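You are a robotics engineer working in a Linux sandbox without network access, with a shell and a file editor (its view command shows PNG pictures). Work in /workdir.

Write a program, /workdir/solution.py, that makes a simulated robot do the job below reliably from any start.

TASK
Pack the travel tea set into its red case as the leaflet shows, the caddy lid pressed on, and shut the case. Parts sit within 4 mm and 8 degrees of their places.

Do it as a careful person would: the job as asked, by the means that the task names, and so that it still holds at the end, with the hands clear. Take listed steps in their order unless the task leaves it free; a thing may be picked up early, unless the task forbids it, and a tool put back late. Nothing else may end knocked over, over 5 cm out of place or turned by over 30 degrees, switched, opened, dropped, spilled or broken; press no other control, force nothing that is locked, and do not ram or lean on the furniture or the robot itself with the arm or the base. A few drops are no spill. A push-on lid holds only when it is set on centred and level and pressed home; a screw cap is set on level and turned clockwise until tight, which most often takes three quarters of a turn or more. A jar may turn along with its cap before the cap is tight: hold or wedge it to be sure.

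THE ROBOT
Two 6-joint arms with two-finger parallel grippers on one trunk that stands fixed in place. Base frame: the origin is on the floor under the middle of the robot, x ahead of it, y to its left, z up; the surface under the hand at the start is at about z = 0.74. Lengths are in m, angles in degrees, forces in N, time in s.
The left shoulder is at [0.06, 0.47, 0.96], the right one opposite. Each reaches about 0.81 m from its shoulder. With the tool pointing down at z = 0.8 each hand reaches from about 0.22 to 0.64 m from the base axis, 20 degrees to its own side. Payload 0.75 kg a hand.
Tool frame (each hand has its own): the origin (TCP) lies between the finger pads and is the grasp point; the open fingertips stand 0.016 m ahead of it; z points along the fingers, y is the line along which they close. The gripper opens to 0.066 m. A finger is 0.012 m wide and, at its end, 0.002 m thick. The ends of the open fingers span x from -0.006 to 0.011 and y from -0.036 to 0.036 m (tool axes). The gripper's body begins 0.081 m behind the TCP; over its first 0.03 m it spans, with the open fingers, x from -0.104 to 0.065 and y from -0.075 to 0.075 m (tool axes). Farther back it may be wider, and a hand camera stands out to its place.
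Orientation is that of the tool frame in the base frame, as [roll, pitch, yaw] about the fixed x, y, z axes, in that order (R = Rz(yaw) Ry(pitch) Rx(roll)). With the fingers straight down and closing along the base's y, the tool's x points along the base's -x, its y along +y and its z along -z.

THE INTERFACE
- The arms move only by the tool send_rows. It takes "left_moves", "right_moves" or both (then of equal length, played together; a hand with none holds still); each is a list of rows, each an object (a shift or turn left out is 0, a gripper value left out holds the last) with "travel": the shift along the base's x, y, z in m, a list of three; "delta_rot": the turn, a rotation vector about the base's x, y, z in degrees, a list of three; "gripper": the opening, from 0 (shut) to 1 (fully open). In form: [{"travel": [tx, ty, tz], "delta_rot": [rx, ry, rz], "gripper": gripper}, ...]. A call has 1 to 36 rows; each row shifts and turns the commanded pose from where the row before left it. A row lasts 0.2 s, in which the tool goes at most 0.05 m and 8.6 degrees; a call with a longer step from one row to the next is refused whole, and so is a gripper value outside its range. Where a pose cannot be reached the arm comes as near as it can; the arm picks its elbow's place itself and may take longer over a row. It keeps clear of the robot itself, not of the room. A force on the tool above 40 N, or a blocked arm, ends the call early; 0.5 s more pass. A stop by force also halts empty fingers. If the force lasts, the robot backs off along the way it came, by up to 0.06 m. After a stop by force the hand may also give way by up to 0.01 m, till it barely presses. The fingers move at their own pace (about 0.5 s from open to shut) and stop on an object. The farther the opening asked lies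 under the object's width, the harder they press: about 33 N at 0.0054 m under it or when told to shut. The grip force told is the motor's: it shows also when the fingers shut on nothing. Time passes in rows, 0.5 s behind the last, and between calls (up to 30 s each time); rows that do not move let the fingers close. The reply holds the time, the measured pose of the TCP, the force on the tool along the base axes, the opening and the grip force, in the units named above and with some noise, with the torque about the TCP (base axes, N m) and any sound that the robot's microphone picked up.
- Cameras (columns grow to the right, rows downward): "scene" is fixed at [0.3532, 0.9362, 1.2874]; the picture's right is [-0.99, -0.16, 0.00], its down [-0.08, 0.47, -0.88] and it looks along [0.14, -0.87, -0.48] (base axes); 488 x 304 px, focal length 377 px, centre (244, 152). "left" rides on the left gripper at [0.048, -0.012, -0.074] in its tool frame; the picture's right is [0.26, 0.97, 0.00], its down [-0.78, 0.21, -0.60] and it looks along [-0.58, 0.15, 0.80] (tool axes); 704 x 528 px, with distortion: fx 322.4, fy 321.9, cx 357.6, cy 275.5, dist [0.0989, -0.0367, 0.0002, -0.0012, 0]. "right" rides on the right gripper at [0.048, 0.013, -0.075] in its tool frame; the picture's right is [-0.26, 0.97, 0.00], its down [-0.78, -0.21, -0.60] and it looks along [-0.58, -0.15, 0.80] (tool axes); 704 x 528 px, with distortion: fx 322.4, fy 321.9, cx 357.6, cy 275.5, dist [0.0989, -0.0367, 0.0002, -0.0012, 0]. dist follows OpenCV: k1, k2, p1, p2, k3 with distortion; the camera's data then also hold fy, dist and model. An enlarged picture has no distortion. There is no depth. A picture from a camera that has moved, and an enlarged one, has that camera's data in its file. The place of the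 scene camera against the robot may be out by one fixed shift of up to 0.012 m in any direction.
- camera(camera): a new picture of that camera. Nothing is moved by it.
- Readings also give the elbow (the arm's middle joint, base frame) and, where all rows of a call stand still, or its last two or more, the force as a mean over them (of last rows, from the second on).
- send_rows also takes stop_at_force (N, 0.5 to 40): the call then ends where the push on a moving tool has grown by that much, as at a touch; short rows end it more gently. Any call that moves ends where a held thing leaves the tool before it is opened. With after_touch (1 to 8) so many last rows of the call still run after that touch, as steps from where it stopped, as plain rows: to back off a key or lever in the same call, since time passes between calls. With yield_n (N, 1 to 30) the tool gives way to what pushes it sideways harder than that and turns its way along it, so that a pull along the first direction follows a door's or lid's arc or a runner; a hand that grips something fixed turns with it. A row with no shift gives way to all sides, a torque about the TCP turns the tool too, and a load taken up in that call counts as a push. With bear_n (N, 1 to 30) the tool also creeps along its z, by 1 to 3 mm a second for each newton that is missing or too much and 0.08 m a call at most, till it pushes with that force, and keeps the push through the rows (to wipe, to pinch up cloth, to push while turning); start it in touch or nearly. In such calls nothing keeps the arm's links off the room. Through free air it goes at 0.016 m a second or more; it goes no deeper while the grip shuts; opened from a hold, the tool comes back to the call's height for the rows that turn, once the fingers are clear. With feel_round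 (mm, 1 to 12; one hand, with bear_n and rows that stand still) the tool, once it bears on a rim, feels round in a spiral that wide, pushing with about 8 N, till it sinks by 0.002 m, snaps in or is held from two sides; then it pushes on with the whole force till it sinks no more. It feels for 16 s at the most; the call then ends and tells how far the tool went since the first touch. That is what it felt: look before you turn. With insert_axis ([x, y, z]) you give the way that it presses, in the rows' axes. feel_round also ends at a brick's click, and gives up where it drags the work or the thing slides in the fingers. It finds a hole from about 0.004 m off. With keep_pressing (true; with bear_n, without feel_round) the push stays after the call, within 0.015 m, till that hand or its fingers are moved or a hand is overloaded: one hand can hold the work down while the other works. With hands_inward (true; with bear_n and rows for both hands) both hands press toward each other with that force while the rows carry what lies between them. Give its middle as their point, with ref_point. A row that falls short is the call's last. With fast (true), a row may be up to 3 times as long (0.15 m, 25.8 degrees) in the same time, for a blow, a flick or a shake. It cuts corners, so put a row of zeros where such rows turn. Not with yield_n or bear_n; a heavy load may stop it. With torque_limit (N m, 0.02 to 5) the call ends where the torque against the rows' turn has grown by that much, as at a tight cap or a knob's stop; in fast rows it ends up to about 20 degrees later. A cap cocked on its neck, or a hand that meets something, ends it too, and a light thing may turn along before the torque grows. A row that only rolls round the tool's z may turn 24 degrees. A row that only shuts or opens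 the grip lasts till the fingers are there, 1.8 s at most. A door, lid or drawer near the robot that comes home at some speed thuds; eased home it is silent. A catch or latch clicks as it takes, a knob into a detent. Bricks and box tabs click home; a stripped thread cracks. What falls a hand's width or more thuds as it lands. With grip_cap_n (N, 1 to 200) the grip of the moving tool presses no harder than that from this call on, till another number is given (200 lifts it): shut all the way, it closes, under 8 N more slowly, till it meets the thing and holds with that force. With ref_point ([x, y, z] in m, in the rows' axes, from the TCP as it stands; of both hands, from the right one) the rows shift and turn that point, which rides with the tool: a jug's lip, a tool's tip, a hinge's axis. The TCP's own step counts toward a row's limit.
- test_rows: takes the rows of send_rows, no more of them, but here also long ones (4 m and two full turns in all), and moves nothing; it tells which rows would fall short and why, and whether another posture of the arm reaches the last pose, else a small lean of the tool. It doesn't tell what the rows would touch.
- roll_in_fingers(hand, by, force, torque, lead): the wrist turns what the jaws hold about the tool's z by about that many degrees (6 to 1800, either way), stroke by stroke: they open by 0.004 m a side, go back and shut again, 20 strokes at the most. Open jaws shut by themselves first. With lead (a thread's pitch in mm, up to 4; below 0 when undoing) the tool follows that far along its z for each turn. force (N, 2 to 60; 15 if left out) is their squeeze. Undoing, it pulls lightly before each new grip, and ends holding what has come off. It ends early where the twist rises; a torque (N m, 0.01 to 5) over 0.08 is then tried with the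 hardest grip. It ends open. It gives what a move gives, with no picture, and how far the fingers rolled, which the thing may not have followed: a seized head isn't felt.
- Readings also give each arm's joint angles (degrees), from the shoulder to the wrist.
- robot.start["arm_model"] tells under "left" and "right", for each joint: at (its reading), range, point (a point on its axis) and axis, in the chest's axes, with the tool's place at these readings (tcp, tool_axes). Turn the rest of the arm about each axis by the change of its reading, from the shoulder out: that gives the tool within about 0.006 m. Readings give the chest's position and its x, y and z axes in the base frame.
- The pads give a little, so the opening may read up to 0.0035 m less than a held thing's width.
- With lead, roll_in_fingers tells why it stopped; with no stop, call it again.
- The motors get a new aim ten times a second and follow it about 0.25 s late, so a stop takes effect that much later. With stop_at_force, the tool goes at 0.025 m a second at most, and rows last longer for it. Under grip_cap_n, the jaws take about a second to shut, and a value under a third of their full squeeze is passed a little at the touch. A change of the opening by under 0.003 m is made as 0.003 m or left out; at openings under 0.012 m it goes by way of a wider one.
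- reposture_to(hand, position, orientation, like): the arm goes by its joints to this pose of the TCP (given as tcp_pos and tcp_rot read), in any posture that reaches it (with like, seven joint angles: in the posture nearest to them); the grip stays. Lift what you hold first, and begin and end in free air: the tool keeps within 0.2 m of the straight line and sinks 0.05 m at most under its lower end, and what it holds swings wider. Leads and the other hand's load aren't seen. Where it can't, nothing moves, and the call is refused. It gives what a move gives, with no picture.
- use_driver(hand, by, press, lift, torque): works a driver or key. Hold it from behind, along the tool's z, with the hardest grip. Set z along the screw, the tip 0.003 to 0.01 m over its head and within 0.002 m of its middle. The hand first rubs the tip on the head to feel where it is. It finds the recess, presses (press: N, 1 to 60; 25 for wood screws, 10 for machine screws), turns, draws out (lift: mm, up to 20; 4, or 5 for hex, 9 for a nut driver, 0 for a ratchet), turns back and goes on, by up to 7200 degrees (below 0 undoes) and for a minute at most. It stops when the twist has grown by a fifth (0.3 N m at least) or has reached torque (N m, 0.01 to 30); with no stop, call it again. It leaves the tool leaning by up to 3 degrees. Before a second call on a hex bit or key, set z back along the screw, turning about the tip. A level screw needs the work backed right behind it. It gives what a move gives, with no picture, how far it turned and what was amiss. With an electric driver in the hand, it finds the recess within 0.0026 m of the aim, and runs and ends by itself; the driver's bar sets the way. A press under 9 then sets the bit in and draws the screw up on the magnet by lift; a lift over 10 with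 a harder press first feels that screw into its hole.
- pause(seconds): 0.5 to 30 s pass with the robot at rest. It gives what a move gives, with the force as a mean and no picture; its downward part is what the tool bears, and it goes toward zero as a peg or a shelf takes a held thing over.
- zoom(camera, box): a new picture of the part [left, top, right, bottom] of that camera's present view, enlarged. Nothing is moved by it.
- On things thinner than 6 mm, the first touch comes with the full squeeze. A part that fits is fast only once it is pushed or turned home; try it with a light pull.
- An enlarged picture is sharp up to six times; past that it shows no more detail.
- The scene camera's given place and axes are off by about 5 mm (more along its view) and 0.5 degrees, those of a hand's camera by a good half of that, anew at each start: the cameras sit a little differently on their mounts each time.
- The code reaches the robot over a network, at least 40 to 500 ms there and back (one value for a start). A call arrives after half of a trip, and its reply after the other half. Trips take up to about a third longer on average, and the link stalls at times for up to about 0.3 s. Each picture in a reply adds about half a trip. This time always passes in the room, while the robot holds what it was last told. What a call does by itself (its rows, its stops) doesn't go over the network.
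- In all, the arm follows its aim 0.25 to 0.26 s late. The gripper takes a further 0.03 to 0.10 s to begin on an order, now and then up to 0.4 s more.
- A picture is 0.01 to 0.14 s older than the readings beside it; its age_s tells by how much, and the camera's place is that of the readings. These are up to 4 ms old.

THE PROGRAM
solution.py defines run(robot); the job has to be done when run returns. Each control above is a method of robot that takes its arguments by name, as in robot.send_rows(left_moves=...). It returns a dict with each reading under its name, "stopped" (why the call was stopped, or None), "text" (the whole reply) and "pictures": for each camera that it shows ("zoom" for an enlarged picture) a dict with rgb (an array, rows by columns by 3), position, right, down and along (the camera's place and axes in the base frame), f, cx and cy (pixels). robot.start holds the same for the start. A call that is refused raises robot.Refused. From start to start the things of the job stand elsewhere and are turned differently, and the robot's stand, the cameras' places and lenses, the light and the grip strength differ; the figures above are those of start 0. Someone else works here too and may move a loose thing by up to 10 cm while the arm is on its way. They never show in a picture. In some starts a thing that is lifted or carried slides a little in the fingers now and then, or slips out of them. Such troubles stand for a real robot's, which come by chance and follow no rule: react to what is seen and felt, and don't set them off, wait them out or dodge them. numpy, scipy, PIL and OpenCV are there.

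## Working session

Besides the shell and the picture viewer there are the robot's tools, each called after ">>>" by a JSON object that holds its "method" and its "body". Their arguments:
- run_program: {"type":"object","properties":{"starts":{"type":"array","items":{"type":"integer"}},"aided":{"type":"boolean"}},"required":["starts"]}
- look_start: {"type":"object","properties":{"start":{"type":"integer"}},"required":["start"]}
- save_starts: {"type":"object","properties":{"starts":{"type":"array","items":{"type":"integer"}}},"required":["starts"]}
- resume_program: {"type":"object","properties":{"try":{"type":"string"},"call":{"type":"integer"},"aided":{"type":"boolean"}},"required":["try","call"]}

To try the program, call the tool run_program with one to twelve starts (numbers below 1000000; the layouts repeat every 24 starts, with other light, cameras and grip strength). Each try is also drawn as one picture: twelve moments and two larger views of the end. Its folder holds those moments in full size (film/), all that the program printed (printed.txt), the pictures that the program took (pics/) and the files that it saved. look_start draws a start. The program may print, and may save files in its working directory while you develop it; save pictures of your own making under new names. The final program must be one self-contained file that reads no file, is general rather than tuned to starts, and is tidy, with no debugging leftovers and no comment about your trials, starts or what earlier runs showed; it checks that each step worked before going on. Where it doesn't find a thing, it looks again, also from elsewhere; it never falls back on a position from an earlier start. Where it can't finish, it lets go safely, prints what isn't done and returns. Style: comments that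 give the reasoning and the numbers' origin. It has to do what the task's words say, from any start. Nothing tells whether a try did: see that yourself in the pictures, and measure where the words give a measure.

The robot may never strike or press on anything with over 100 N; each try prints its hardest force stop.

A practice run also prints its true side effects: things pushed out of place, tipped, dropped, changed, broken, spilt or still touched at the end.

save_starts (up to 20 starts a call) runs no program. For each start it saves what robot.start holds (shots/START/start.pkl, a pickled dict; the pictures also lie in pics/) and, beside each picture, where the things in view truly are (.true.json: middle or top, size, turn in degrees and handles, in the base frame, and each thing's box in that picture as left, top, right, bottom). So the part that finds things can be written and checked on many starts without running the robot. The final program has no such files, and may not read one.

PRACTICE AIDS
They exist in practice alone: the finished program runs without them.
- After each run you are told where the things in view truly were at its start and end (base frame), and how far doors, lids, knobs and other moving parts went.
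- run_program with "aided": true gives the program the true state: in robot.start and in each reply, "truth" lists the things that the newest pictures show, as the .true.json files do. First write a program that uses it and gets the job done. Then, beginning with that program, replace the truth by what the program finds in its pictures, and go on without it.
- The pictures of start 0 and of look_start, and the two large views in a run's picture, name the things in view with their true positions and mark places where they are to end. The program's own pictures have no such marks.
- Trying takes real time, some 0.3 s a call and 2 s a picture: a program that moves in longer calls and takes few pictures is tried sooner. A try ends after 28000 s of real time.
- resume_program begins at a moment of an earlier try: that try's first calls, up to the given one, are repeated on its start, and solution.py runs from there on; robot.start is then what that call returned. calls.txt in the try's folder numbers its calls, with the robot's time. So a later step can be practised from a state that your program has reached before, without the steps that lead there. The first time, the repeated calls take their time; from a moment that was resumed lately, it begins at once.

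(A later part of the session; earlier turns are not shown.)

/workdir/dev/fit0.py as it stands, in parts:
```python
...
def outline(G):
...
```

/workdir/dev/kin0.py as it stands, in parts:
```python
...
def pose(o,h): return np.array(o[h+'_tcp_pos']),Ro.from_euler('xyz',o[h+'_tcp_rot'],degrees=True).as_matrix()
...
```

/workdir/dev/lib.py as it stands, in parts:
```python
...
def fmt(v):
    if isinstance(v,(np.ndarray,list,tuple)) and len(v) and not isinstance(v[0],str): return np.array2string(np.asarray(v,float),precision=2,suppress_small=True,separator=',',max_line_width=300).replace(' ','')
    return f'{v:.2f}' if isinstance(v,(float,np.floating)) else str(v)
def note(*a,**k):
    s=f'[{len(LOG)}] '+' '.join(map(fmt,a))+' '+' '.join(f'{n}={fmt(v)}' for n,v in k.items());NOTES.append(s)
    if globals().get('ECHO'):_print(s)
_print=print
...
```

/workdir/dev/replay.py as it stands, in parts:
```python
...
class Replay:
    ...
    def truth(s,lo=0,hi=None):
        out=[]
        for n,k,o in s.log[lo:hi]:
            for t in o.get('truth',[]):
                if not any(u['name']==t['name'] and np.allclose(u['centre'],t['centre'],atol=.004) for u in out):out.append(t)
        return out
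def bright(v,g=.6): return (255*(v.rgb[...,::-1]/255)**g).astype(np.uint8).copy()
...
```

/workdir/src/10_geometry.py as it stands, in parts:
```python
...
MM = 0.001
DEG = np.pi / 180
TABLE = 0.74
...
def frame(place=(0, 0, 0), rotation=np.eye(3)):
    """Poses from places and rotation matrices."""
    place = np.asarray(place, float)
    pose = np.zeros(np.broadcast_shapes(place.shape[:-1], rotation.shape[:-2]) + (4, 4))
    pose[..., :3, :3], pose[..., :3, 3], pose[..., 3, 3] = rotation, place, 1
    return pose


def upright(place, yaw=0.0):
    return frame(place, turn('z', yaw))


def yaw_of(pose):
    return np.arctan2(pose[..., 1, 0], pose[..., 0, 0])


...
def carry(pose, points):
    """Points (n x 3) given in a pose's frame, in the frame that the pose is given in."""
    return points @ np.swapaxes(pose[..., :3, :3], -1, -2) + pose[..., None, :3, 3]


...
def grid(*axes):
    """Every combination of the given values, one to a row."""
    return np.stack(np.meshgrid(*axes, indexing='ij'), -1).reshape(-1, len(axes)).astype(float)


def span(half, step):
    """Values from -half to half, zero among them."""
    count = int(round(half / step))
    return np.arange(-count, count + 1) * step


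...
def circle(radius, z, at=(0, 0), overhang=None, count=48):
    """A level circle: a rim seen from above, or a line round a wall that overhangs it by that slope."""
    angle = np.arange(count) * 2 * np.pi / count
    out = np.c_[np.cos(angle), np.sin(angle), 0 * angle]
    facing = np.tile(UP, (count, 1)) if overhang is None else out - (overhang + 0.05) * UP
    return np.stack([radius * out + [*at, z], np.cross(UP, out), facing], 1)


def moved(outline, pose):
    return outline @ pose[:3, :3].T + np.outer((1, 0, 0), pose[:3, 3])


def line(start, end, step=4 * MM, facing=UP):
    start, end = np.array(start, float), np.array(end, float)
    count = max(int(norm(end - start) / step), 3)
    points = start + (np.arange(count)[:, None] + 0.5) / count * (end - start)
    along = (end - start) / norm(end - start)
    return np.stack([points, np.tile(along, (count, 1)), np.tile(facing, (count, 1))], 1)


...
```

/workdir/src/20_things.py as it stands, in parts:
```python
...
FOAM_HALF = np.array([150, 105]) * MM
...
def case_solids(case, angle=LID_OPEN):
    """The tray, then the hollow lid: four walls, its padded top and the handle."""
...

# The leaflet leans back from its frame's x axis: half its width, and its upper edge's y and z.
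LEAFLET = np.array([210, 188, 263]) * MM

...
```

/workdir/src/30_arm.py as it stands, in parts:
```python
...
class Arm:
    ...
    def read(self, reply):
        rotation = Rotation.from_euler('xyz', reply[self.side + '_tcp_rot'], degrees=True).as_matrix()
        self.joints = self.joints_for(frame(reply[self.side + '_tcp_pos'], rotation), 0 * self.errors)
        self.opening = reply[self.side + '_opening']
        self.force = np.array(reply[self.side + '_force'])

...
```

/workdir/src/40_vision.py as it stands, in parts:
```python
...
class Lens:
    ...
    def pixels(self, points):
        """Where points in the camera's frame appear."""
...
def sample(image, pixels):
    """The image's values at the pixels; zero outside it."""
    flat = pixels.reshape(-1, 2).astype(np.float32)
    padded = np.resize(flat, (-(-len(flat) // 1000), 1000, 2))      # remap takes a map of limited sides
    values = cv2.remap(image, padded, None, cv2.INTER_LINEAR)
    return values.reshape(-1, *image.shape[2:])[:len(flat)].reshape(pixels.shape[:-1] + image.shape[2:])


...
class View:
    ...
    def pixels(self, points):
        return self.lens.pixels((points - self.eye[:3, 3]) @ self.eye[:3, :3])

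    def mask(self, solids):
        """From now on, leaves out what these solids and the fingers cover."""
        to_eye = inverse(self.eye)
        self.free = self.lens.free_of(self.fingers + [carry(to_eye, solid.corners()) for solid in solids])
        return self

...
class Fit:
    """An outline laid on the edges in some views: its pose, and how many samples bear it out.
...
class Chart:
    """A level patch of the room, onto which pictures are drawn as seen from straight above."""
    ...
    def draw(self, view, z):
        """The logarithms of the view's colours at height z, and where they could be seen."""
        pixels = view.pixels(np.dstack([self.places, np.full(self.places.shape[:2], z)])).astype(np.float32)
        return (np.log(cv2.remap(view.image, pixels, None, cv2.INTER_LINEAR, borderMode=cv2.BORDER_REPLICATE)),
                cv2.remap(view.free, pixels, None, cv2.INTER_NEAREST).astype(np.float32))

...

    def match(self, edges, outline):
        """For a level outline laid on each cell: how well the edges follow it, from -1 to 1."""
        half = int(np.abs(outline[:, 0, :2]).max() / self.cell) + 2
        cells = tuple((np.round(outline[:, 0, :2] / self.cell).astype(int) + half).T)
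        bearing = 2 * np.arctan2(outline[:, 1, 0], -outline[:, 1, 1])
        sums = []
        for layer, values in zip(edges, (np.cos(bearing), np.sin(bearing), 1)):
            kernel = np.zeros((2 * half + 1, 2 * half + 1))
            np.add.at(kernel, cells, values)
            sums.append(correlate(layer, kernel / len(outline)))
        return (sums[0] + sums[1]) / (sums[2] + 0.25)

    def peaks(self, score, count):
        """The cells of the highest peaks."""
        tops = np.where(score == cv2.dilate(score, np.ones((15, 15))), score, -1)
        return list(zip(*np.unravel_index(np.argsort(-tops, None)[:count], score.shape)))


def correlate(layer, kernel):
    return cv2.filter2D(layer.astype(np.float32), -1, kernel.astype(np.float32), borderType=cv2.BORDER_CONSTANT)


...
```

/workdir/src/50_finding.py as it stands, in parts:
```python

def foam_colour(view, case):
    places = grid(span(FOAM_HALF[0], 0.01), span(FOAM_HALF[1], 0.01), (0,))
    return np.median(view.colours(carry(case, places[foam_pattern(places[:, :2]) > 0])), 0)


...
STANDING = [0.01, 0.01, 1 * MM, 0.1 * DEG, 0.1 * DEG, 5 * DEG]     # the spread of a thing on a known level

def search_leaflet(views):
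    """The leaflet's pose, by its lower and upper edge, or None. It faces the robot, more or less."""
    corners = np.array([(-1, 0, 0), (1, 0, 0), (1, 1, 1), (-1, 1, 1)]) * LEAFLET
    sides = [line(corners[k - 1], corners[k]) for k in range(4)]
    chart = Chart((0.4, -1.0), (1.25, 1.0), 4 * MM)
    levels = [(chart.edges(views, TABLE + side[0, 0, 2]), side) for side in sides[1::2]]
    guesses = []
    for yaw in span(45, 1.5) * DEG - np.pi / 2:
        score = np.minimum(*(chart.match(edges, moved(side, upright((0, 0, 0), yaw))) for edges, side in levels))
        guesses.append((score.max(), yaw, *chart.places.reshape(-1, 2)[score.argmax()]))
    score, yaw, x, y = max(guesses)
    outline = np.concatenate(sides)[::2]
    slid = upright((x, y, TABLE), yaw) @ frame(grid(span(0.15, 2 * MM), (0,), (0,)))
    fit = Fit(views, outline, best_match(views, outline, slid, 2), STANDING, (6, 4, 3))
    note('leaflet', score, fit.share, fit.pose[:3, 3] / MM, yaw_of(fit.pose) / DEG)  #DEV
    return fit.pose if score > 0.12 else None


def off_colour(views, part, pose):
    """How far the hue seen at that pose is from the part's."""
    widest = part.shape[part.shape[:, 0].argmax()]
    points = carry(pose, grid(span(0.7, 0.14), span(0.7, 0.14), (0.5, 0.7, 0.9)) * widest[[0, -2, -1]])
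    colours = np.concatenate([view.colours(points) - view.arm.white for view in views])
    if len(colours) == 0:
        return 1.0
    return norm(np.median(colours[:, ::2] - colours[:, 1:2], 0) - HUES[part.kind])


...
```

```bash
cd /workdir && cat src/60_scene.py dev/build.py dev/devhead.py dev/x1.py dev/replay.py dev/t29.py
```

```text
# ---------------------------------------------------------------- the scene and moving in it

SKY = TABLE + 0.30                          # the open lid and the leaflet stay below this


class Scene:
    """What is known of the things on the table, and how the arms get about among them."""

    def __init__(self, robot):
        self.robot = robot
        self.arms = [Arm(robot, 'right'), Arm(robot, 'left')]
        self.case = None
        self.lid_angle = LID_OPEN
        self.parts = []
        # Until the table has been surveyed, all that might stand on it counts as being there.
        self.fixtures = [Solid.between(np.eye(4), (0.15, -0.9, TABLE), (1.1, 0.9, SKY - 0.02))]
        self.random = np.random.default_rng(0)

    def solids(self, without=()):
        solids = self.fixtures + ([] if self.case is None else case_solids(self.case, self.lid_angle))
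        for part in self.parts:
            if part.pose is not None and part not in without:
                solids += part.solids()
        return solids

    # -- paths

    @staticmethod
    def polar(arm, tool):
        """A tool pose as heading, range and height from the shoulder, swing off plumb, and roll."""
        x, y, _ = tool[:3, 3] - arm.shoulder
        heading = np.arctan2(y, x)
        rotation = turn('z', -heading) @ tool[:3, :3] @ DOWN
        return np.r_[heading, np.hypot(x, y), tool[2, 3], Rotation.from_matrix(rotation).as_euler('YXZ')]

    @staticmethod
    def sweep(arm, stations):
        """Tool poses through polar stations. Such a way stays in reach and never overwinds the wrist."""
        per_step = np.array([2.4 * DEG, 0.02, 0.02, 4 * DEG, 4 * DEG, 4 * DEG])
        polars = np.concatenate([np.linspace(a, b, 2 * int(norm((b - a) / per_step) / 2) + 3)[1:]
                                 for a, b in zip(stations, stations[1:]) if np.any(a != b)])
        heading, reach, z, pitch, lean, roll = polars.T
        place = np.c_[arm.shoulder[0] + reach * np.cos(heading), arm.shoulder[1] + reach * np.sin(heading), z]
        return frame(place, turn('z', heading) @ turn('y', pitch) @ turn('x', lean) @ turn('z', roll) @ DOWN)

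    def detours(self, start, goal):
        """Lists of stations from start to goal, the low and short ones first."""
        yield [start, goal]
        for z in np.arange(max(start[2], goal[2]), SKY + 0.12, 0.02):
            above = [np.r_[end[:2], z, end[3:]] for end in (start, goal)]
            yield [start, *above, goal]
            for reach in (0.5, 0.42, 0.34):
                if reach < max(start[1], goal[1]):
                    drawn_in = [np.r_[end[0], min(reach, end[1]), end[2:]] for end in above]
                    lifted = [np.r_[end[:2], min(z, end[2] + 0.08), end[3:]] for end in (start, goal)]
                    yield [start, lifted[0], *drawn_in, lifted[1], goal]
        scatter = np.array([0.2, 0.06, 0.03, 0.2, 0.1, 0.5])
        for _ in range(250):
            lift = np.r_[0, 0, self.random.uniform(0, 0.1), 0, 0, 0]
            middle = [end + lift + scatter * self.random.normal((0, -1, 1, 0, 0, 0)) for end in (start, goal)]
            yield [start, start + lift / 2, *middle, goal + lift / 2, goal]

    def route(self, arm, tool, opening):
        """The lowest way to a tool pose that keeps clear of everything."""
        solids = self.solids(without=[arm.held])
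        load = arm.held.corners(arm.hold) if arm.held else None
        ends = np.array([arm.tool, tool])
        at_ends = arm.clearance(ends, solids, opening, load)
        least_leeway = min(0.0, *arm.leeway(ends)) - 0.3 * DEG
        best, best_lack = None, 8 * MM
        for stations in self.detours(self.polar(arm, ends[0]), self.polar(arm, tool)):
            tools = self.sweep(arm, stations)
            if arm.leeway(tools).min() < least_leeway or np.abs(np.diff(arm.joints_for(tools), axis=0)).max() > 1:
                continue
            # The moving arm strays by about 1 cm; less room will do only where an end has less.
            from_ends = norm(tools[:, None, :3, 3] - ends[:, :3, 3])
            wanted = np.minimum(18 * MM, (at_ends - MM + 0.1 * from_ends).min(1))
            lack = np.max(wanted - arm.clearance(tools, solids, opening, load))
            if lack < best_lack:
                best, best_lack = tools[1::2], lack
            if lack <= 0:
                break
        if best is None:
            raise Trouble(f'the {arm.side} arm has no clear way')
        return best

    def travel(self, arm, tool, opening=None):
        """Moves a hand through free air, the other arm first out of its way."""
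        for other in self.arms:
            if other is not arm and self.in_the_way(other, arm, tool):
                self.park(other)
        arm.follow(self.route(arm, tool, max(arm.opening, opening or 0)), opening)

    @staticmethod
    def in_the_way(other, arm, tool):
        """Hands are 0.12 m in radius; the idle one keeps twice that and more to its own side."""
        furthest = max(other.outward * tool[1, 3], other.outward * arm.tool[1, 3])
        return other.outward * other.tool[1, 3] < min(furthest + 0.32, 0.5)

    def park(self, arm):
        place = (arm.shoulder[0] + 0.24, arm.shoulder[1] + arm.outward * 0.07, SKY + 0.04)
        if self.parts:
            place = (*place[:2], TABLE + 0.18)
        arm.follow(self.route(arm, frame(place, DOWN), arm.opening))

    # -- choosing where to look from

    def viewpoints(self, arm, targets, distances, count=500):
        """Random reachable and free tool poses from which the camera points at one of the targets."""
        uniform = self.random.uniform
        targets = targets[self.random.integers(len(targets), size=count)]
        heading = np.arctan2(*(targets - arm.shoulder).T[1::-1]) + uniform(-110, 110, count) * DEG
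        rotations = tool_rotation(heading, uniform(-30, 35, count) * DEG, uniform(-30, 30, count) * DEG)
        # The picture is free of the fingers above its middle.
        sight = carry(inverse(arm.tool) @ arm.eye, uniform(*distances, (count, 1)) * [0, -0.28, 0.96])
        tools = frame(targets - (rotations @ sight[..., None])[..., 0], rotations)
        tools = tools[(arm.leeway(tools) > 4 * DEG) & (tools[:, 2, 3] > TABLE + 0.06) & (tools[:, 0, 3] > 0.2)]
        load = arm.held.corners(arm.hold) if arm.held else None
        return tools[arm.clearance(tools, self.solids(without=[arm.held]), FULL_OPEN, load) > 30 * MM]

    def sight_of(self, arm, tools, points):
        """For each tool pose and point, 0 if it is hidden, else the sine of the view's steepness."""
        eyes = tools @ inverse(arm.tool) @ arm.eye
        free = arm.lens.free_of(finger_bodies(arm))
        free = cv2.erode(free, np.ones((25, 25), np.uint8), borderValue=0)
        seen = sample(free, arm.lens.pixels(carry(inverse(eyes), points))) > 0
        if self.case is not None:
            lid = Solid.between(lid_pose(self.case, self.lid_angle), (-CASE_HALF[0], -2 * CASE_HALF[1], 0),
                                (CASE_HALF[0], 0, LID_DEPTH))
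            seen &= ~lid.hides(eyes[:, None, :3, 3], points)
        rays = eyes[:, None, :3, 3] - points
        return seen * rays[..., 2] / norm(rays)

    def tour(self, arm, tools):
        """Visits the tool poses, always the nearest next, and yields a view from each."""
        tools = list(tools)
        while tools:
            ways = [np.abs(arm.joints_for(tool) - arm.joints).max() for tool in tools]
            try:
                self.travel(arm, tools.pop(int(np.argmin(ways))))
            except Trouble as trouble:
                print('A view is left out:', trouble)
                continue
            yield View(arm)

    def scan(self, arm, points, count, distances):
        """Up to count views that between them show each of the points twice or more, steeply."""
        tools = self.viewpoints(arm, points, distances, 2500)
        if len(tools) == 0:
            return []
        eyes = (tools @ inverse(arm.tool) @ arm.eye)[:, :3, 3]
        worth = self.sight_of(arm, tools, points) ** 2 * np.minimum(1, 0.35 / norm(eyes[:, None] - points))
        # Views that need little twist of the wrist are quicker to reach.
        ease = 1 - 0.12 * np.abs(arm.joints_for(tools)[:, 5] - arm.joints[5])
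        covered, chosen = np.zeros(len(points)), []
        for _ in range(count):
            chosen.append(int(np.argmax(ease * (worth @ np.exp(-2 * covered)))))
            covered += worth[chosen[-1]]
            ease = ease * np.minimum(1, norm(eyes - eyes[chosen[-1]]) / 0.07)   # apart, they give depth
        return list(self.tour(arm, tools[sorted(set(chosen))]))

    # -- calibration

    def calibrate(self):
        """Finds the case, and from views of it each arm's errors."""
        sightings = []
        for arm in self.arms:
            if arm.tool[2, 3] < SKY + 0.04:
                arm.follow(frame((*arm.tool[:2, 3], SKY + 0.05), DOWN))
        for arm in self.arms:
            view, fit = self.find_case(arm)
            self.case = upright((*fit.pose[:2, 3], FOAM_TOP), yaw_of(fit.pose))
            sightings.append((arm, view.joints, inverse(view.eye) @ fit.pose))
            self.adjust(sightings)
            # Parts are under 7 cm tall; the leaflet stands farther off than all of them.
            self.fixtures = [Solid.between(np.eye(4), (0.15, -0.9, TABLE), (1.1, 0.9, TABLE + 0.07)),
                             Solid.between(np.eye(4), (0.62, -0.9, TABLE), (1.1, 0.9, SKY - 0.03))]
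            for _ in range(4):
                missing = 11 - sum(sighting[0] is arm for sighting in sightings)
                for view in self.tour(arm, self.telling_views(arm, sightings, min(missing, 7))):
                    view.mask(case_solids(self.case)[1:])
                    fit = Fit([view], FOAM_OUTLINE, self.case, ANY_POSE, (10, 8, 5, 3, 3), signed=True)
                    if fit.share < 0.8:
                        fit = search_case(view)
                    if fit and fit.hits > 150 and fit.share > 0.7:
                        sightings.append((arm, view.joints, inverse(view.eye) @ fit.pose))
                        self.adjust(sightings)
            if sum(sighting[0] is arm for sighting in sightings) < 6:
                raise Trouble(f'the {arm.side} hand cannot see the case well enough')

    def find_case(self, arm):
        """Looks from one place after another until the foam shows. Returns the view and the fit."""
        targets = grid(np.arange(0.35, 0.7, 0.05), span(0.25, 0.05), (FOAM_TOP,))
        for attempt in range(12):
            view = View(arm)
            fit = search_case(view)
            if fit:
                return view, fit
            if self.case is not None and attempt < 4:
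                wanted = carry(self.case, FOAM_OUTLINE[::4, 0])
            else:
                wanted = targets[norm(targets - targets[self.random.integers(len(targets))]) < 0.25]
            tools = self.viewpoints(arm, wanted, (0.3, 0.55), 1500)
            if len(tools):
                self.travel(arm, tools[np.argmax(self.sight_of(arm, tools, wanted).sum(1))])
        raise Trouble('the case is nowhere to be seen')

    def telling_views(self, arm, sightings, count):
        """Tool poses with a good view of the foam, picked to tell the most about the arm's errors."""
        if count <= 0:
            return []
        edges = carry(self.case, FOAM_OUTLINE[::4, 0])
        tools = self.viewpoints(arm, (edges + 2 * self.case[:3, 3]) / 3, (0.17, 0.48), 4000)
        sight = self.sight_of(arm, tools, edges)
        tools = tools[np.argsort(-np.minimum(sight, 0.7).mean(1))[:max(len(tools) // 3, 20)]]
        known = [joints for who, joints, _ in sightings if who is arm]
        joints = np.r_[known, arm.joints_for(tools)]
        seen_as = inverse(arm.eye_at(joints, arm.errors)) @ self.case
        slopes = np.stack([as_six(inverse(self.case) @ arm.eye_at(joints, arm.errors + 0.01 * change) @ seen_as)
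                           for change in np.diag(ERROR_SPREAD)], 1) / (0.01 * SIGHTING_NOISE)
        gains = slopes @ np.swapaxes(slopes, 1, 2)
        information = np.eye(len(ERROR_SPREAD)) + gains[:len(known)].sum(0)
        chosen = []
        for _ in range(min(count, len(tools))):
            chosen.append(int(np.argmax(np.linalg.slogdet(information + gains[len(known):])[1])))
            information = information + gains[len(known) + chosen[-1]]
        return tools[sorted(set(chosen))]

    def adjust(self, sightings):
        """Finds the arms' errors and the case's pose that best explain all sightings of the foam."""
        size = len(ERROR_SPREAD)

        def misfit(values):
            case = upright((*values[-3:-1], FOAM_TOP), values[-1])
            gaps = []
            for arm, errors in zip(self.arms, values[:-3].reshape(2, size)):
                gaps.append(errors / ERROR_SPREAD)
                own = [sighting[1:] for sighting in sightings if sighting[0] is arm]
                if own:
                    joints, seen_as = map(np.array, zip(*own))
                    gaps.append(np.ravel(as_six(inverse(case) @ arm.eye_at(joints, errors) @ seen_as)
                                         / SIGHTING_NOISE))
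                    # The fingertips are known to lie within some millimetres of their reading.
                    true, read = (arm.links(joints[0], share * errors)[1][:3, 3] for share in (1, 0))
                    gaps.append((true - read) / (7 * MM))
            return np.concatenate(gaps)

        start = np.r_[self.arms[0].errors, self.arms[1].errors, self.case[:2, 3], yaw_of(self.case)]
        result = least_squares(misfit, start, x_scale=np.r_[ERROR_SPREAD, ERROR_SPREAD, 0.01, 0.01, 0.05],
                               loss='soft_l1', f_scale=3, max_nfev=25)
        self.arms[0].errors, self.arms[1].errors = result.x[:-3].reshape(2, size)
        self.case = upright((*result.x[-3:-1], FOAM_TOP), result.x[-1])
        note('adjust', len(sightings), rms=np.sqrt(np.mean(result.fun ** 2)), case=result.x[-3:] / [MM, MM, DEG])  #DEV


SIGHTING_NOISE = np.array([0.25 * MM] * 3 + [0.07 * DEG] * 3)   # mostly the readings' rounding

#!/usr/bin/env python3
# build.py [final | experiment-file]
import glob,sys
src=''.join(open(f).read() for f in sorted(glob.glob('/workdir/src/[0-9]*.py')))
if sys.argv[1:]==['final']:
    src=''.join(l for l in src.splitlines(True) if '#DEV' not in l).rstrip()+'\n'
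else:
    src+=open('/workdir/dev/devhead.py').read()
    open('/workdir/dev/lib.py','w').write(src)
    if sys.argv[1:]:src+=open(sys.argv[1]).read()
    src+='\n_run=run\ndef run(robot): dev_run(_run,robot)\n'
open('/workdir/solution.py','w').write(src);compile(src,'solution.py','exec');print(len(src.splitlines()),'lines')

# ---- DEV ----
import pickle, time
LOG=[];NOTES=[]
def fmt(v):
    if isinstance(v,(np.ndarray,list,tuple)) and len(v) and not isinstance(v[0],str): return np.array2string(np.asarray(v,float),precision=2,suppress_small=True,separator=',',max_line_width=300).replace(' ','')
    return f'{v:.2f}' if isinstance(v,(float,np.floating)) else str(v)
def note(*a,**k):
    s=f'[{len(LOG)}] '+' '.join(map(fmt,a))+' '+' '.join(f'{n}={fmt(v)}' for n,v in k.items());NOTES.append(s)
    if globals().get('ECHO'):_print(s)
_print=print
def print(*a): note('PRINT',*a); _print(*a)
class Recorder:
    def __init__(s,r): s._r=r;s.start=r.start;s.Refused=r.Refused
    def __getattr__(s,n):
        def call(**k):
            o=getattr(s._r,n)(**k);e=dict(o);e['pictures']={c:{a:b for a,b in p.items() if a!='rgb'} for c,p in o['pictures'].items()}
            LOG.append((n,k,e))
            if o['stopped']:note('STOPPED',o['stopped'])
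            for line in o['text'].split('\n'):
                if 'sound' in line or 'heard' in line:note('SOUND',line)
            return o
        return call
def truth_of(name):
    for n,k,o in LOG[::-1]:
        if o['pictures']: return [t for t in o.get('truth',[]) if t['name'].endswith(name)]
    return []
def dev_run(f,robot):
    t0=time.time();c0=time.process_time()
    try: f(Recorder(robot))
    finally:
        note('real',time.time()-t0,'cpu',time.process_time()-c0)
        st=dict(robot.start);st['pictures']={c:{a:b for a,b in p.items() if a!='rgb'} for c,p in st['pictures'].items()}
        pickle.dump((st,LOG,globals().get('KEEP')),open('log.pkl','wb'));open('notes.txt','w').write('\n'.join(NOTES)+'\n')
KEEP={}
def run(robot):
    sc=Scene(robot);sc.calibrate();note('calibrated')
    pts=grid(np.arange(.22,.82,.035),np.arange(-.72,.62,.035),(TABLE+.02,))
    pts=pts[case_solids(sc.case)[0].distance(pts)>.01]
    n0=len(LOG)
    for arm in sc.arms[::-1]:
        sc.scan(arm,pts[arm.outward*(pts[:,1]-sc.case[1,3])>-.03],8,(.25,.5))
    KEEP.update(case=sc.case,errors=[a.errors for a in sc.arms],survey=(n0,len(LOG)))
    rng=np.random.default_rng(0)
    for arm in sc.arms:
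        T=frame((.45,arm.outward*.25,.88),tool_rotation(-arm.outward*.5,0.2))
        sc.travel(arm,T)
        for w in(.05,.028,.012,.066):
            arm.follow(T,w);arm.follow(T)
            if w<.06:View(arm)
        for i in range(5):
            G=shifted(T,rng.normal(size=3)*[.004,.004,.01]);m=[]
            for k in range(4):
                arm.follow(G);m.append(fmt(np.round(arm.miss(G,(0,0,TIP))*1000,1)))
            note('settle',*m)
        sc.park(arm)
# offline replay of a run's pictures as View objects
import glob,pickle,cv2,numpy as np,re
import lib
from lib import *
class Fake:
    Refused=Exception
    def __init__(s,start): s.start=start;s.rgb=None
    def camera(s,camera): return {'pictures':{camera:dict(s.pic,rgb=s.rgb)}}
class Replay:
    def __init__(s,folder):
        s.folder=folder=folder if '/' in folder else '/workdir/runs/'+folder
        s.start,s.log,s.keep=pickle.load(open(folder+'/log.pkl','rb'))
        for c,p in s.start['pictures'].items(): p['rgb']=cv2.imread(f'{folder}/pics/000_{c}.png')[...,::-1].copy()
        s.robot=Fake(s.start);s.scene=Scene(s.robot)
        s.arm={a.side:a for a in s.scene.arms}
        files=sorted((f for f in glob.glob(folder+'/pics/*.png') if '/000_' not in f),key=lambda f:int(re.findall(r'/(\d+)_\w+\.png',f)[0]))
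        calls=[i for i,(n,k,o) in enumerate(s.log) if n in('camera','zoom')]
        s.file=dict(zip(calls,files));s.calls=calls
        if s.keep and 'errors' in s.keep:
            for a,e in zip(s.scene.arms,s.keep['errors']):a.errors=np.r_[e,np.zeros(len(a.errors)-len(e))]
            s.scene.case=s.keep['case']
    def reading(s,i):
        for j in range(i,-1,-1):
            if 'left_tcp_pos' in s.log[j][2]:return s.log[j][2]
        return s.start
    def view(s,i):
        arm=s.arm[s.log[i][1]['camera']];arm.read(s.reading(i))
        s.robot.rgb=cv2.imread(s.file[i])[...,::-1].copy()
        s.robot.pic=s.log[i][2]['pictures'][arm.side]
        v=View(arm);v.rgb=s.robot.rgb;v.call=i;v.opening=arm.opening;return v
    def truth(s,lo=0,hi=None):
        out=[]
        for n,k,o in s.log[lo:hi]:
            for t in o.get('truth',[]):
                if not any(u['name']==t['name'] and np.allclose(u['centre'],t['centre'],atol=.004) for u in out):out.append(t)
        return out
def bright(v,g=.6): return (255*(v.rgb[...,::-1]/255)**g).astype(np.uint8).copy()
NAMES={'tongs':'bamboo tongs','scoop':'bamboo scoop','teapot':'clay teapot','basket':'infuser basket','teapot lid':'teapot lid','jug':'porcelain jug','strainer':'brass strainer','caddy':'small tea caddy','stopper':'caddy stopper','caddy lid':'caddy lid','cup':'small tea cup'}
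KIND={v:k for k,v in NAMES.items()}
def true_poses(T):
    return [(KIND[t['name']],upright((*t['centre'][:2],t['foot_top_z'][0]),t['yaw']*DEG)@frame((0,{'clay teapot':.007,'porcelain jug':.005}.get(t['name'],0),0))) for t in T if t['name'] in KIND]
from replay import *
import sys
lib.ECHO=1
for n in map(int,sys.argv[1:]):
    R=Replay(f'008_start{n}');a,b=R.keep['survey'];sc=R.scene
    A=[R.view(i).mask(case_solids(sc.case)[1:]) for i in R.calls if i<b]
    for arm in sc.arms:arm.white=np.median([foam_colour(v,sc.case) for v in A if v.arm is arm and v.call<a][-8:],0)
    V=[v for v in A if v.call>=a];T=R.truth(0,b);TP=true_poses(T);t0=time.time()
    L=search_leaflet(A)
    for t in T:
        if t['name']=='leaflet':lib._print('   true',fmt((upright(t['centre'],t['yaw']*DEG)@frame((0,-.0965,0)))[:2,3]/MM),t['yaw'],t['size'],time.time()-t0)
    parts=tea_set();out=[]
    for score,kind,pose in search_parts(V,parts,Chart((.18,-.75),(.88,.7),1.5*MM)):
        free=[p for p in parts if p.kind==kind and p.pose is None]
        if any(s.distance(pose[:3,3]+[0,0,.01])<.015 for p in parts if p.pose is not None for s in p.solids()):continue
        if not free:
            if score>.25:out.append(f'[extra {kind} {score:.2f}]')
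            continue
        f=fit_standing(V,free[0],pose);p=free[0];p.pose=f.pose
        d,k,y=min((norm(q[:2,3]-p.pose[:2,3]),k,yaw_of(q)) for k,q in TP)
        out.append(f'{kind}{"" if k==kind else "!!!"+k} {score:.2f} {d/MM:.0f}'+(f' y{wrap(y-yaw_of(p.pose),p.period)/DEG:.0f}' if p.period else '')+',')
    lib._print(n,*out,[p.name for p in parts if p.pose is None],round(time.time()-t0))
```

View /workdir/start0/pics/000_scene.png

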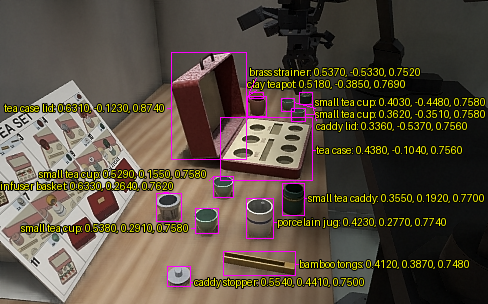

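View /workdir/dev/parts.png

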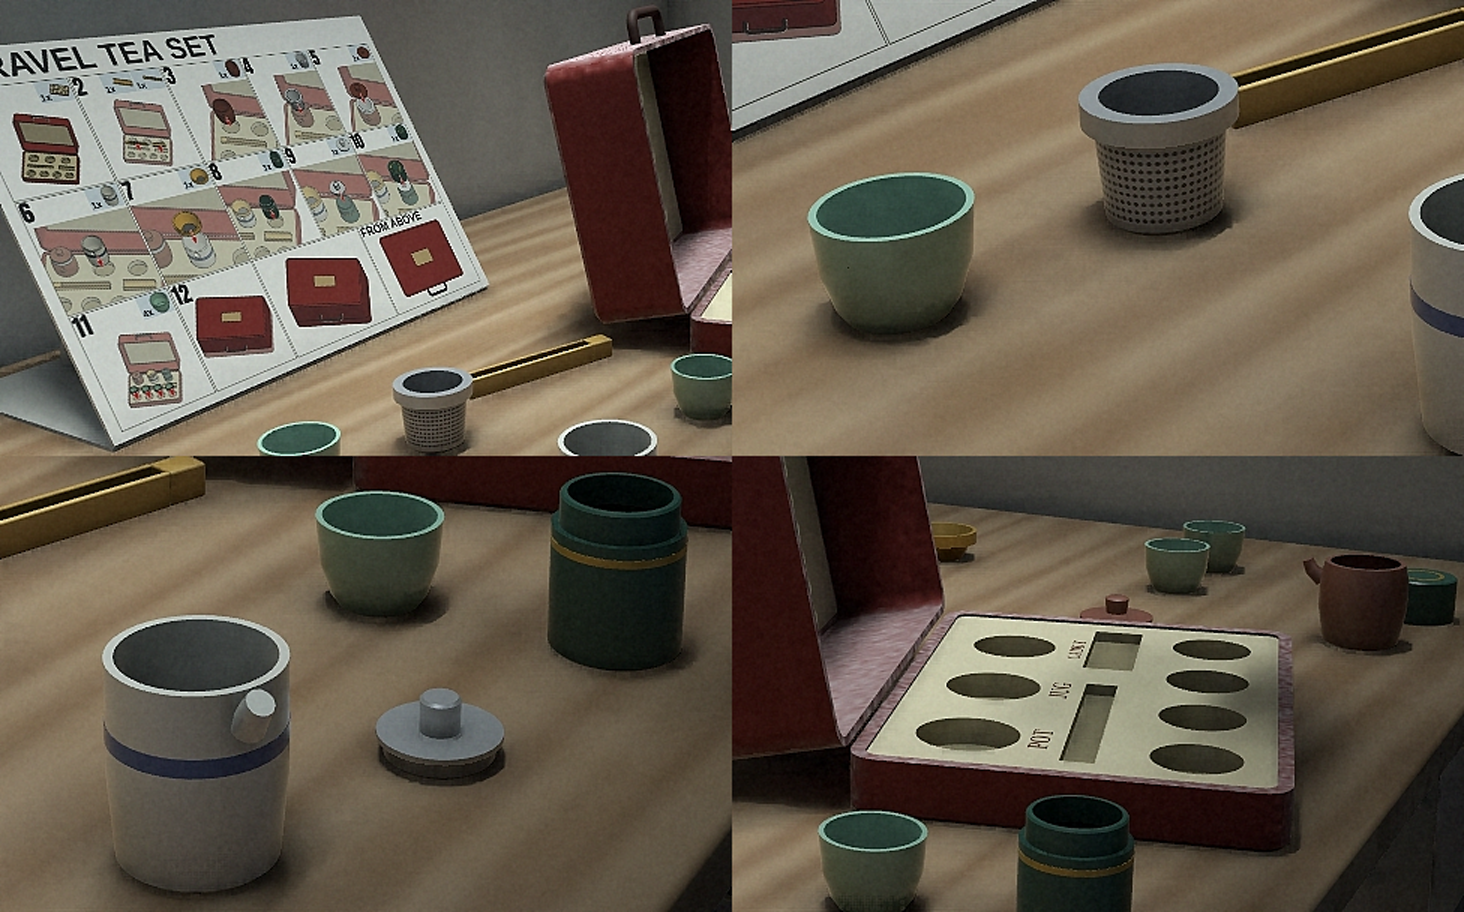

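View /workdir/dev/lay0.png

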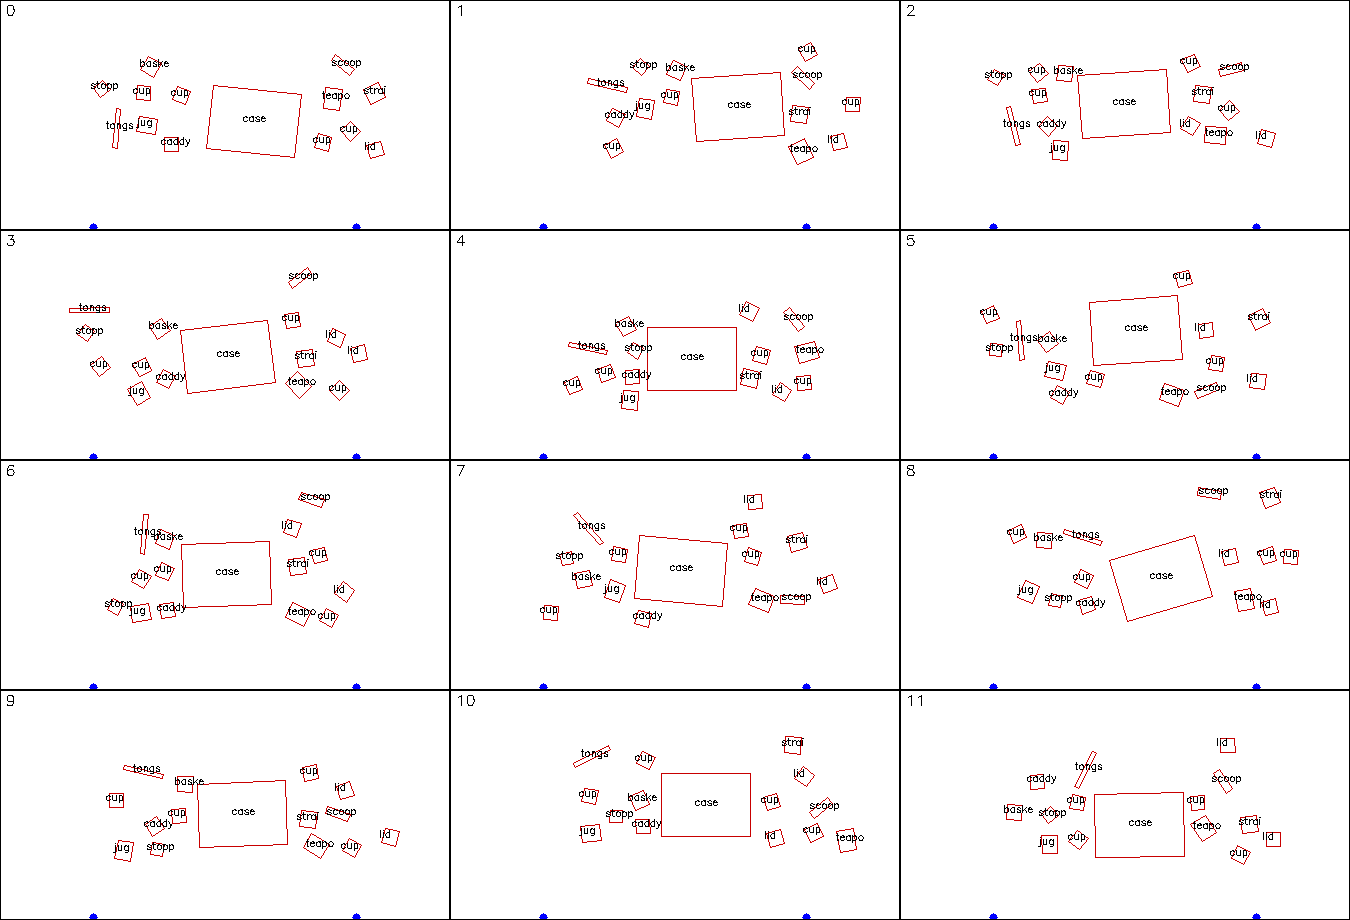

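View /workdir/dev/lay1.png

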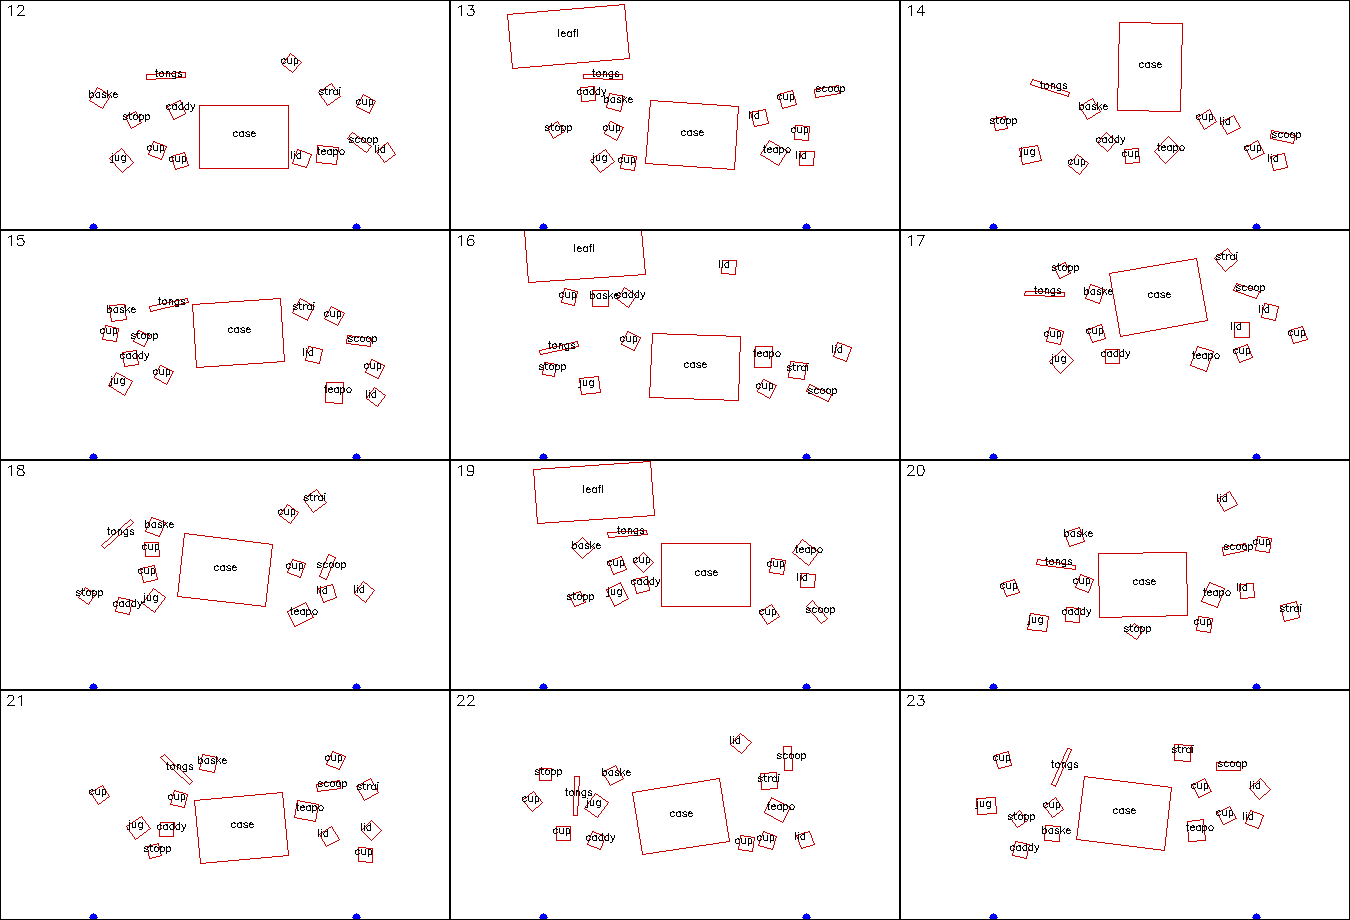

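```bash
cd /workdir && python3 - <<'E'
import re
p='src/50_finding.py';s=open(p).read()
a=s.index('def search_leaflet');b=s.index('def off_colour')
s=s[:a]+'''def search_leaflet(views):
    """The pose in which the leaflet covers the most paper in all views, or None."""
    chart = Chart((0.4, -1.0), (1.25, 1.0), 6 * MM)
    rows = []
    for share in np.linspace(0.02, 0.98, 5):
        row = line(LEAFLET * (-1, share, share), LEAFLET * (1, share, share), chart.cell)
        paper = 0
        for view in views:
            colours, seen = chart.draw(view, TABLE + row[0, 0, 2])
            # Paper has more blue than the foam; wood and walls have about half as much.
            paper += seen * np.tanh((cv2.morphologyEx(colours[..., 2], cv2.MORPH_CLOSE, np.ones((9, 9)))
                                     - view.arm.white[2] + 0.15) / 0.1)
        rows.append((row, paper))
    guesses = []
    for yaw in np.arange(-180, 0, 2) * DEG:
        score = sum(correlate(paper, chart.kernel(moved(row, upright((0, 0, 0), yaw)))) for row, paper in rows)
        guesses.append((score.max() / len(rows), yaw, *chart.places.reshape(-1, 2)[score.argmax()]))
    score, yaw, x, y = max(guesses)
    note('leaflet', score, x / MM, y / MM, yaw / DEG)  #DEV
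    return upright((x, y, TABLE), yaw) if score > 1 else None


'''+s[b:]
s=s.replace('''def foam_colour(view, case):
    places = grid(span(FOAM_HALF[0], 0.01), span(FOAM_HALF[1], 0.01), (0,))
''','''def foam_colour(view, case):
    """The logarithms of the foam's colour in a view that shows it."""
    places = grid(span(FOAM_HALF[0], 0.01), span(FOAM_HALF[1], 0.01), (0,))
''')
open(p,'w').write(s)
p='src/40_vision.py';s=open(p).read()
a=s.index('    def match(self, edges');b=s.index('    def peaks')
s=s[:a]+'''    def kernel(self, outline, values=1):
        """A level outline as a kernel for correlate, which then gives a mean over its samples."""
        half = int(np.abs(outline[:, 0, :2]).max() / self.cell) + 2
        kernel = np.zeros((2 * half + 1, 2 * half + 1))
        np.add.at(kernel, tuple((np.round(outline[:, 0, :2] / self.cell).astype(int) + half).T), values)
        return kernel / len(outline)

    def match(self, edges, outline):
        """For a level outline laid on each cell: how well the edges follow it, from -1 to 1."""
        bearing = 2 * np.arctan2(outline[:, 1, 0], -outline[:, 1, 1])
        cos, sin, weight = (correlate(layer, self.kernel(outline, values))
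                            for layer, values in zip(edges, (np.cos(bearing), np.sin(bearing), 1)))
        return (cos + sin) / (weight + 0.25)

'''+s[b:]
open(p,'w').write(s)
E
cat > dev/t30.py <<'E'
from replay import *
import sys,warnings
warnings.simplefilter('ignore')
lib.ECHO=1
for n in map(int,sys.argv[1:]):
    R=Replay(f'008_start{n}');a,b=R.keep['survey'];sc=R.scene
    A=[R.view(i).mask(case_solids(sc.case)) for i in R.calls if i<b]
    for arm in sc.arms:arm.white=np.nanmedian([foam_colour(R.view(v.call).mask(case_solids(sc.case)[1:]),sc.case) for v in A if v.arm is arm and v.call<a][-8:],0)
    T=R.truth(0,b);t0=time.time()
    L=search_leaflet(A)
    for t in T:
        if t['name']=='leaflet':lib._print('   true',fmt((upright(t['centre'],t['yaw']*DEG)@frame((0,-.0965,0)))[:2,3]/MM),t['yaw'],t['size'],time.time()-t0)
    if L is not None:
        corners=carry(L,np.array([(-1,0,0),(1,0,0),(1,1,1),(-1,1,1)])*LEAFLET)
        o=np.concatenate([line(corners[k-1],corners[k]) for k in range(4)])
        v=max(A,key=lambda v:(sample(v.free,v.pixels(o[:,0]))>0).sum());im=bright(v)
        for q in v.pixels(o[:,0]):cv2.circle(im,tuple(np.int32(q)),1,(0,255,0),-1)
        cv2.imwrite(f'l{n}.png',im)
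E
cd dev && python3 build.py x1.py && (python3 t30.py 0 5 14 & python3 t30.py 15 16 17; wait); cat mont.py
```

```text
1187 lines
[0] leaflet 5.19 748.00 326.00 -86.00 
   true [741.63,319.95] -87.0 [0.42, 0.193, 0.265] 1.539106845855713
[0] leaflet 4.74 670.00 404.00 -102.00 
   true [663.27,393.41] -101.0 [0.42, 0.193, 0.265] 1.5379467010498047
[0] leaflet 3.49 658.00 392.00 -92.00 
   true [653.56,383.37] -92.0 [0.42, 0.193, 0.265] 1.6190354824066162
[0] leaflet 5.96 640.00 350.00 -90.00 
   true [642.5,335.] -90.0 [0.42, 0.193, 0.265] 1.5664162635803223
[0] leaflet 4.36 724.00 308.00 -90.00 
   true [697.74,315.27] -86.0 [0.42, 0.193, 0.265] 1.609321117401123
[0] leaflet 3.86 802.00 314.00 -90.00 
   true [790.51,303.68] -91.0 [0.42, 0.193, 0.265] 1.6054174900054932
import cv2,numpy as np,sys
def mont(files,out,cols=2,scale=1.0,gamma=1.0):
    ims=[cv2.imread(f) if isinstance(f,str) else f for f in files]
    h=max(i.shape[0] for i in ims);w=max(i.shape[1] for i in ims)
    T=[]
    for f,i in zip(files,ims):
        t=np.zeros((h,w,3),np.uint8);t[:i.shape[0],:i.shape[1]]=i
        if gamma!=1:t=(255*(t/255.)**gamma).astype(np.uint8)
        t=cv2.resize(t,None,fx=scale,fy=scale,interpolation=cv2.INTER_AREA if scale<1 else cv2.INTER_CUBIC)
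        if isinstance(f,str):cv2.putText(t,f.split('/')[-1],(3,12),0,.45,(0,255,255))
        T.append(t)
    while len(T)%cols:T.append(np.zeros_like(T[0]))
    cv2.imwrite(out,np.vstack([np.hstack(T[i:i+cols]) for i in range(0,len(T),cols)]))
if __name__=='__main__':
    mont(sys.argv[4:],'/workdir/dev/m.png',int(sys.argv[1]),float(sys.argv[2]),float(sys.argv[3]))
```

```bash
cd /workdir/dev && python3 mont.py 3 0.7 1 l0.png l5.png l14.png l15.png l16.png l17.png
```

```text
(no output)
```

View /workdir/dev/m.png

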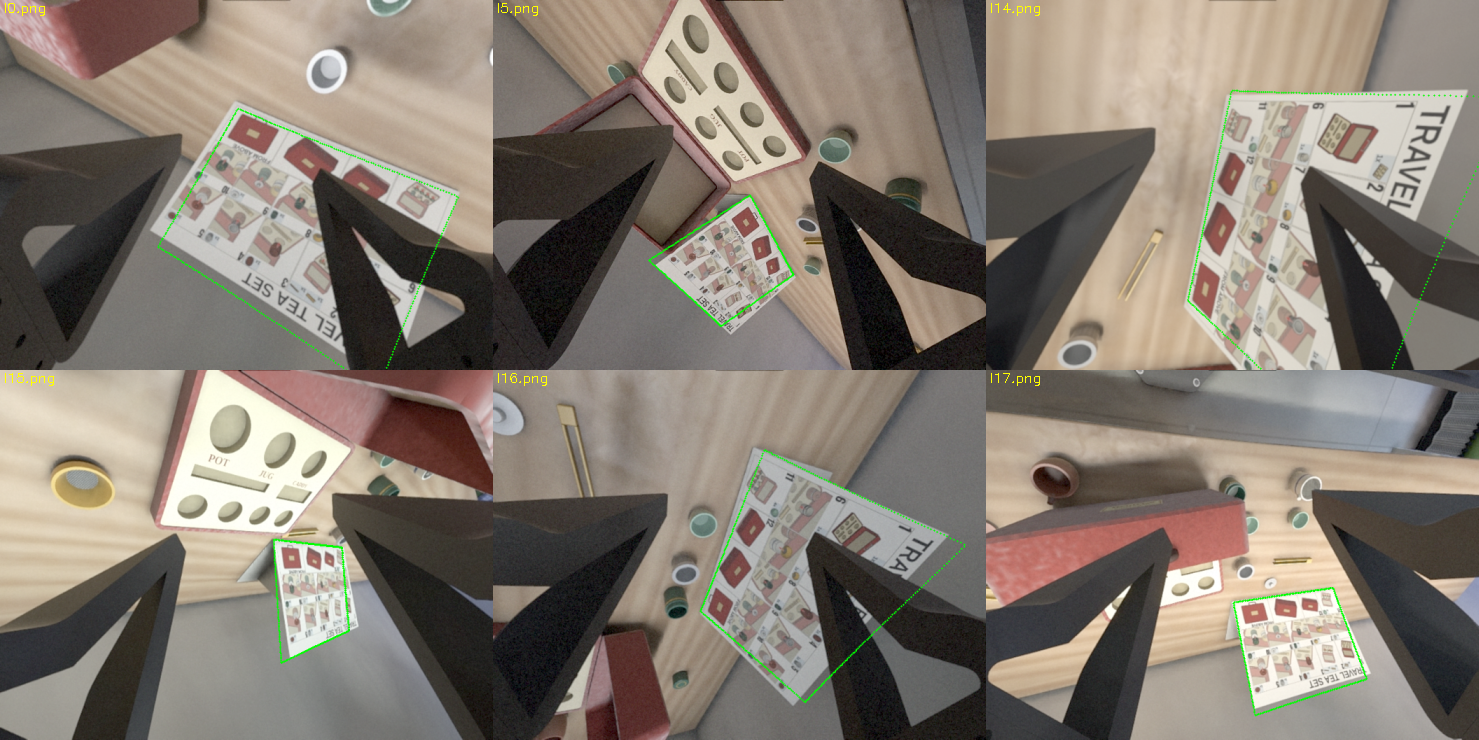

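```bash
cd /workdir && python3 - <<'E'
p='src/20_things.py';s=open(p).read()
s=s.replace("""# The leaflet leans back from its frame's x axis: half its width, and its upper edge's y and z.
LEAFLET = np.array([210, 188, 263]) * MM""","""# The leaflet, an A3 sheet, leans back from its frame's x axis: half its width, its upper edge's y and z.
LEAFLET = np.array([210, 139, 263]) * MM""")
open(p,'w').write(s)
p='src/50_finding.py';s=open(p).read()
s=s.replace("""    note('leaflet', score, x / MM, y / MM, yaw / DEG)  #DEV
    return upright((x, y, TABLE), yaw) if score > 1 else None
""","""    corners = LEAFLET * [(-1, 0, 0), (1, 0, 0), (1, 1, 1), (-1, 1, 1)]
    outline = np.concatenate([line(corners[k], corners[k - 1], 0.01) for k in range(4)])
    fit = Fit(views, outline, upright((x, y, TABLE), yaw), STANDING, (20, 14, 8, 5), signed=True)
    note('leaflet', score, x / MM, y / MM, yaw / DEG, fit.share, fit.pose[:3, 3] / MM, yaw_of(fit.pose) / DEG)  #DEV
    return fit.pose if score > 1 else None
""")
open(p,'w').write(s)
E
cd dev && python3 build.py x1.py && (python3 t30.py 0 5 14 & python3 t30.py 15 16 17; wait);  python3 mont.py 3 0.6 1 l0.png l5.png l14.png l15.png l16.png l17.png
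```

```text
1190 lines
[0] leaflet 5.15 652.00 344.00 -90.00 0.67 [634.08,336.92,746.18] -89.74 
   true [642.5,335.] -90.0 [0.42, 0.193, 0.265] 1.7563896179199219
[0] leaflet 4.66 724.00 308.00 -88.00 0.61 [711.94,306.05,745.86] -86.86 
   true [697.74,315.27] -86.0 [0.42, 0.193, 0.265] 1.7129461765289307
[0] leaflet 3.70 808.00 302.00 -90.00 0.69 [791.51,302.22,745.65] -90.79 
   true [790.51,303.68] -91.0 [0.42, 0.193, 0.265] 1.7369179725646973
[0] leaflet 5.43 754.00 326.00 -90.00 0.69 [735.07,318.96,746.] -86.86 
   true [741.63,319.95] -87.0 [0.42, 0.193, 0.265] 1.7757387161254883
[0] leaflet 4.71 670.00 398.00 -102.00 0.69 [656.73,395.46,747.6] -100.71 
   true [663.27,393.41] -101.0 [0.42, 0.193, 0.265] 1.8625826835632324
[0] leaflet 2.84 664.00 386.00 -90.00 0.55 [650.3,385.86,744.91] -91.62 
   true [653.56,383.37] -92.0 [0.42, 0.193, 0.265] 1.7093794345855713
```

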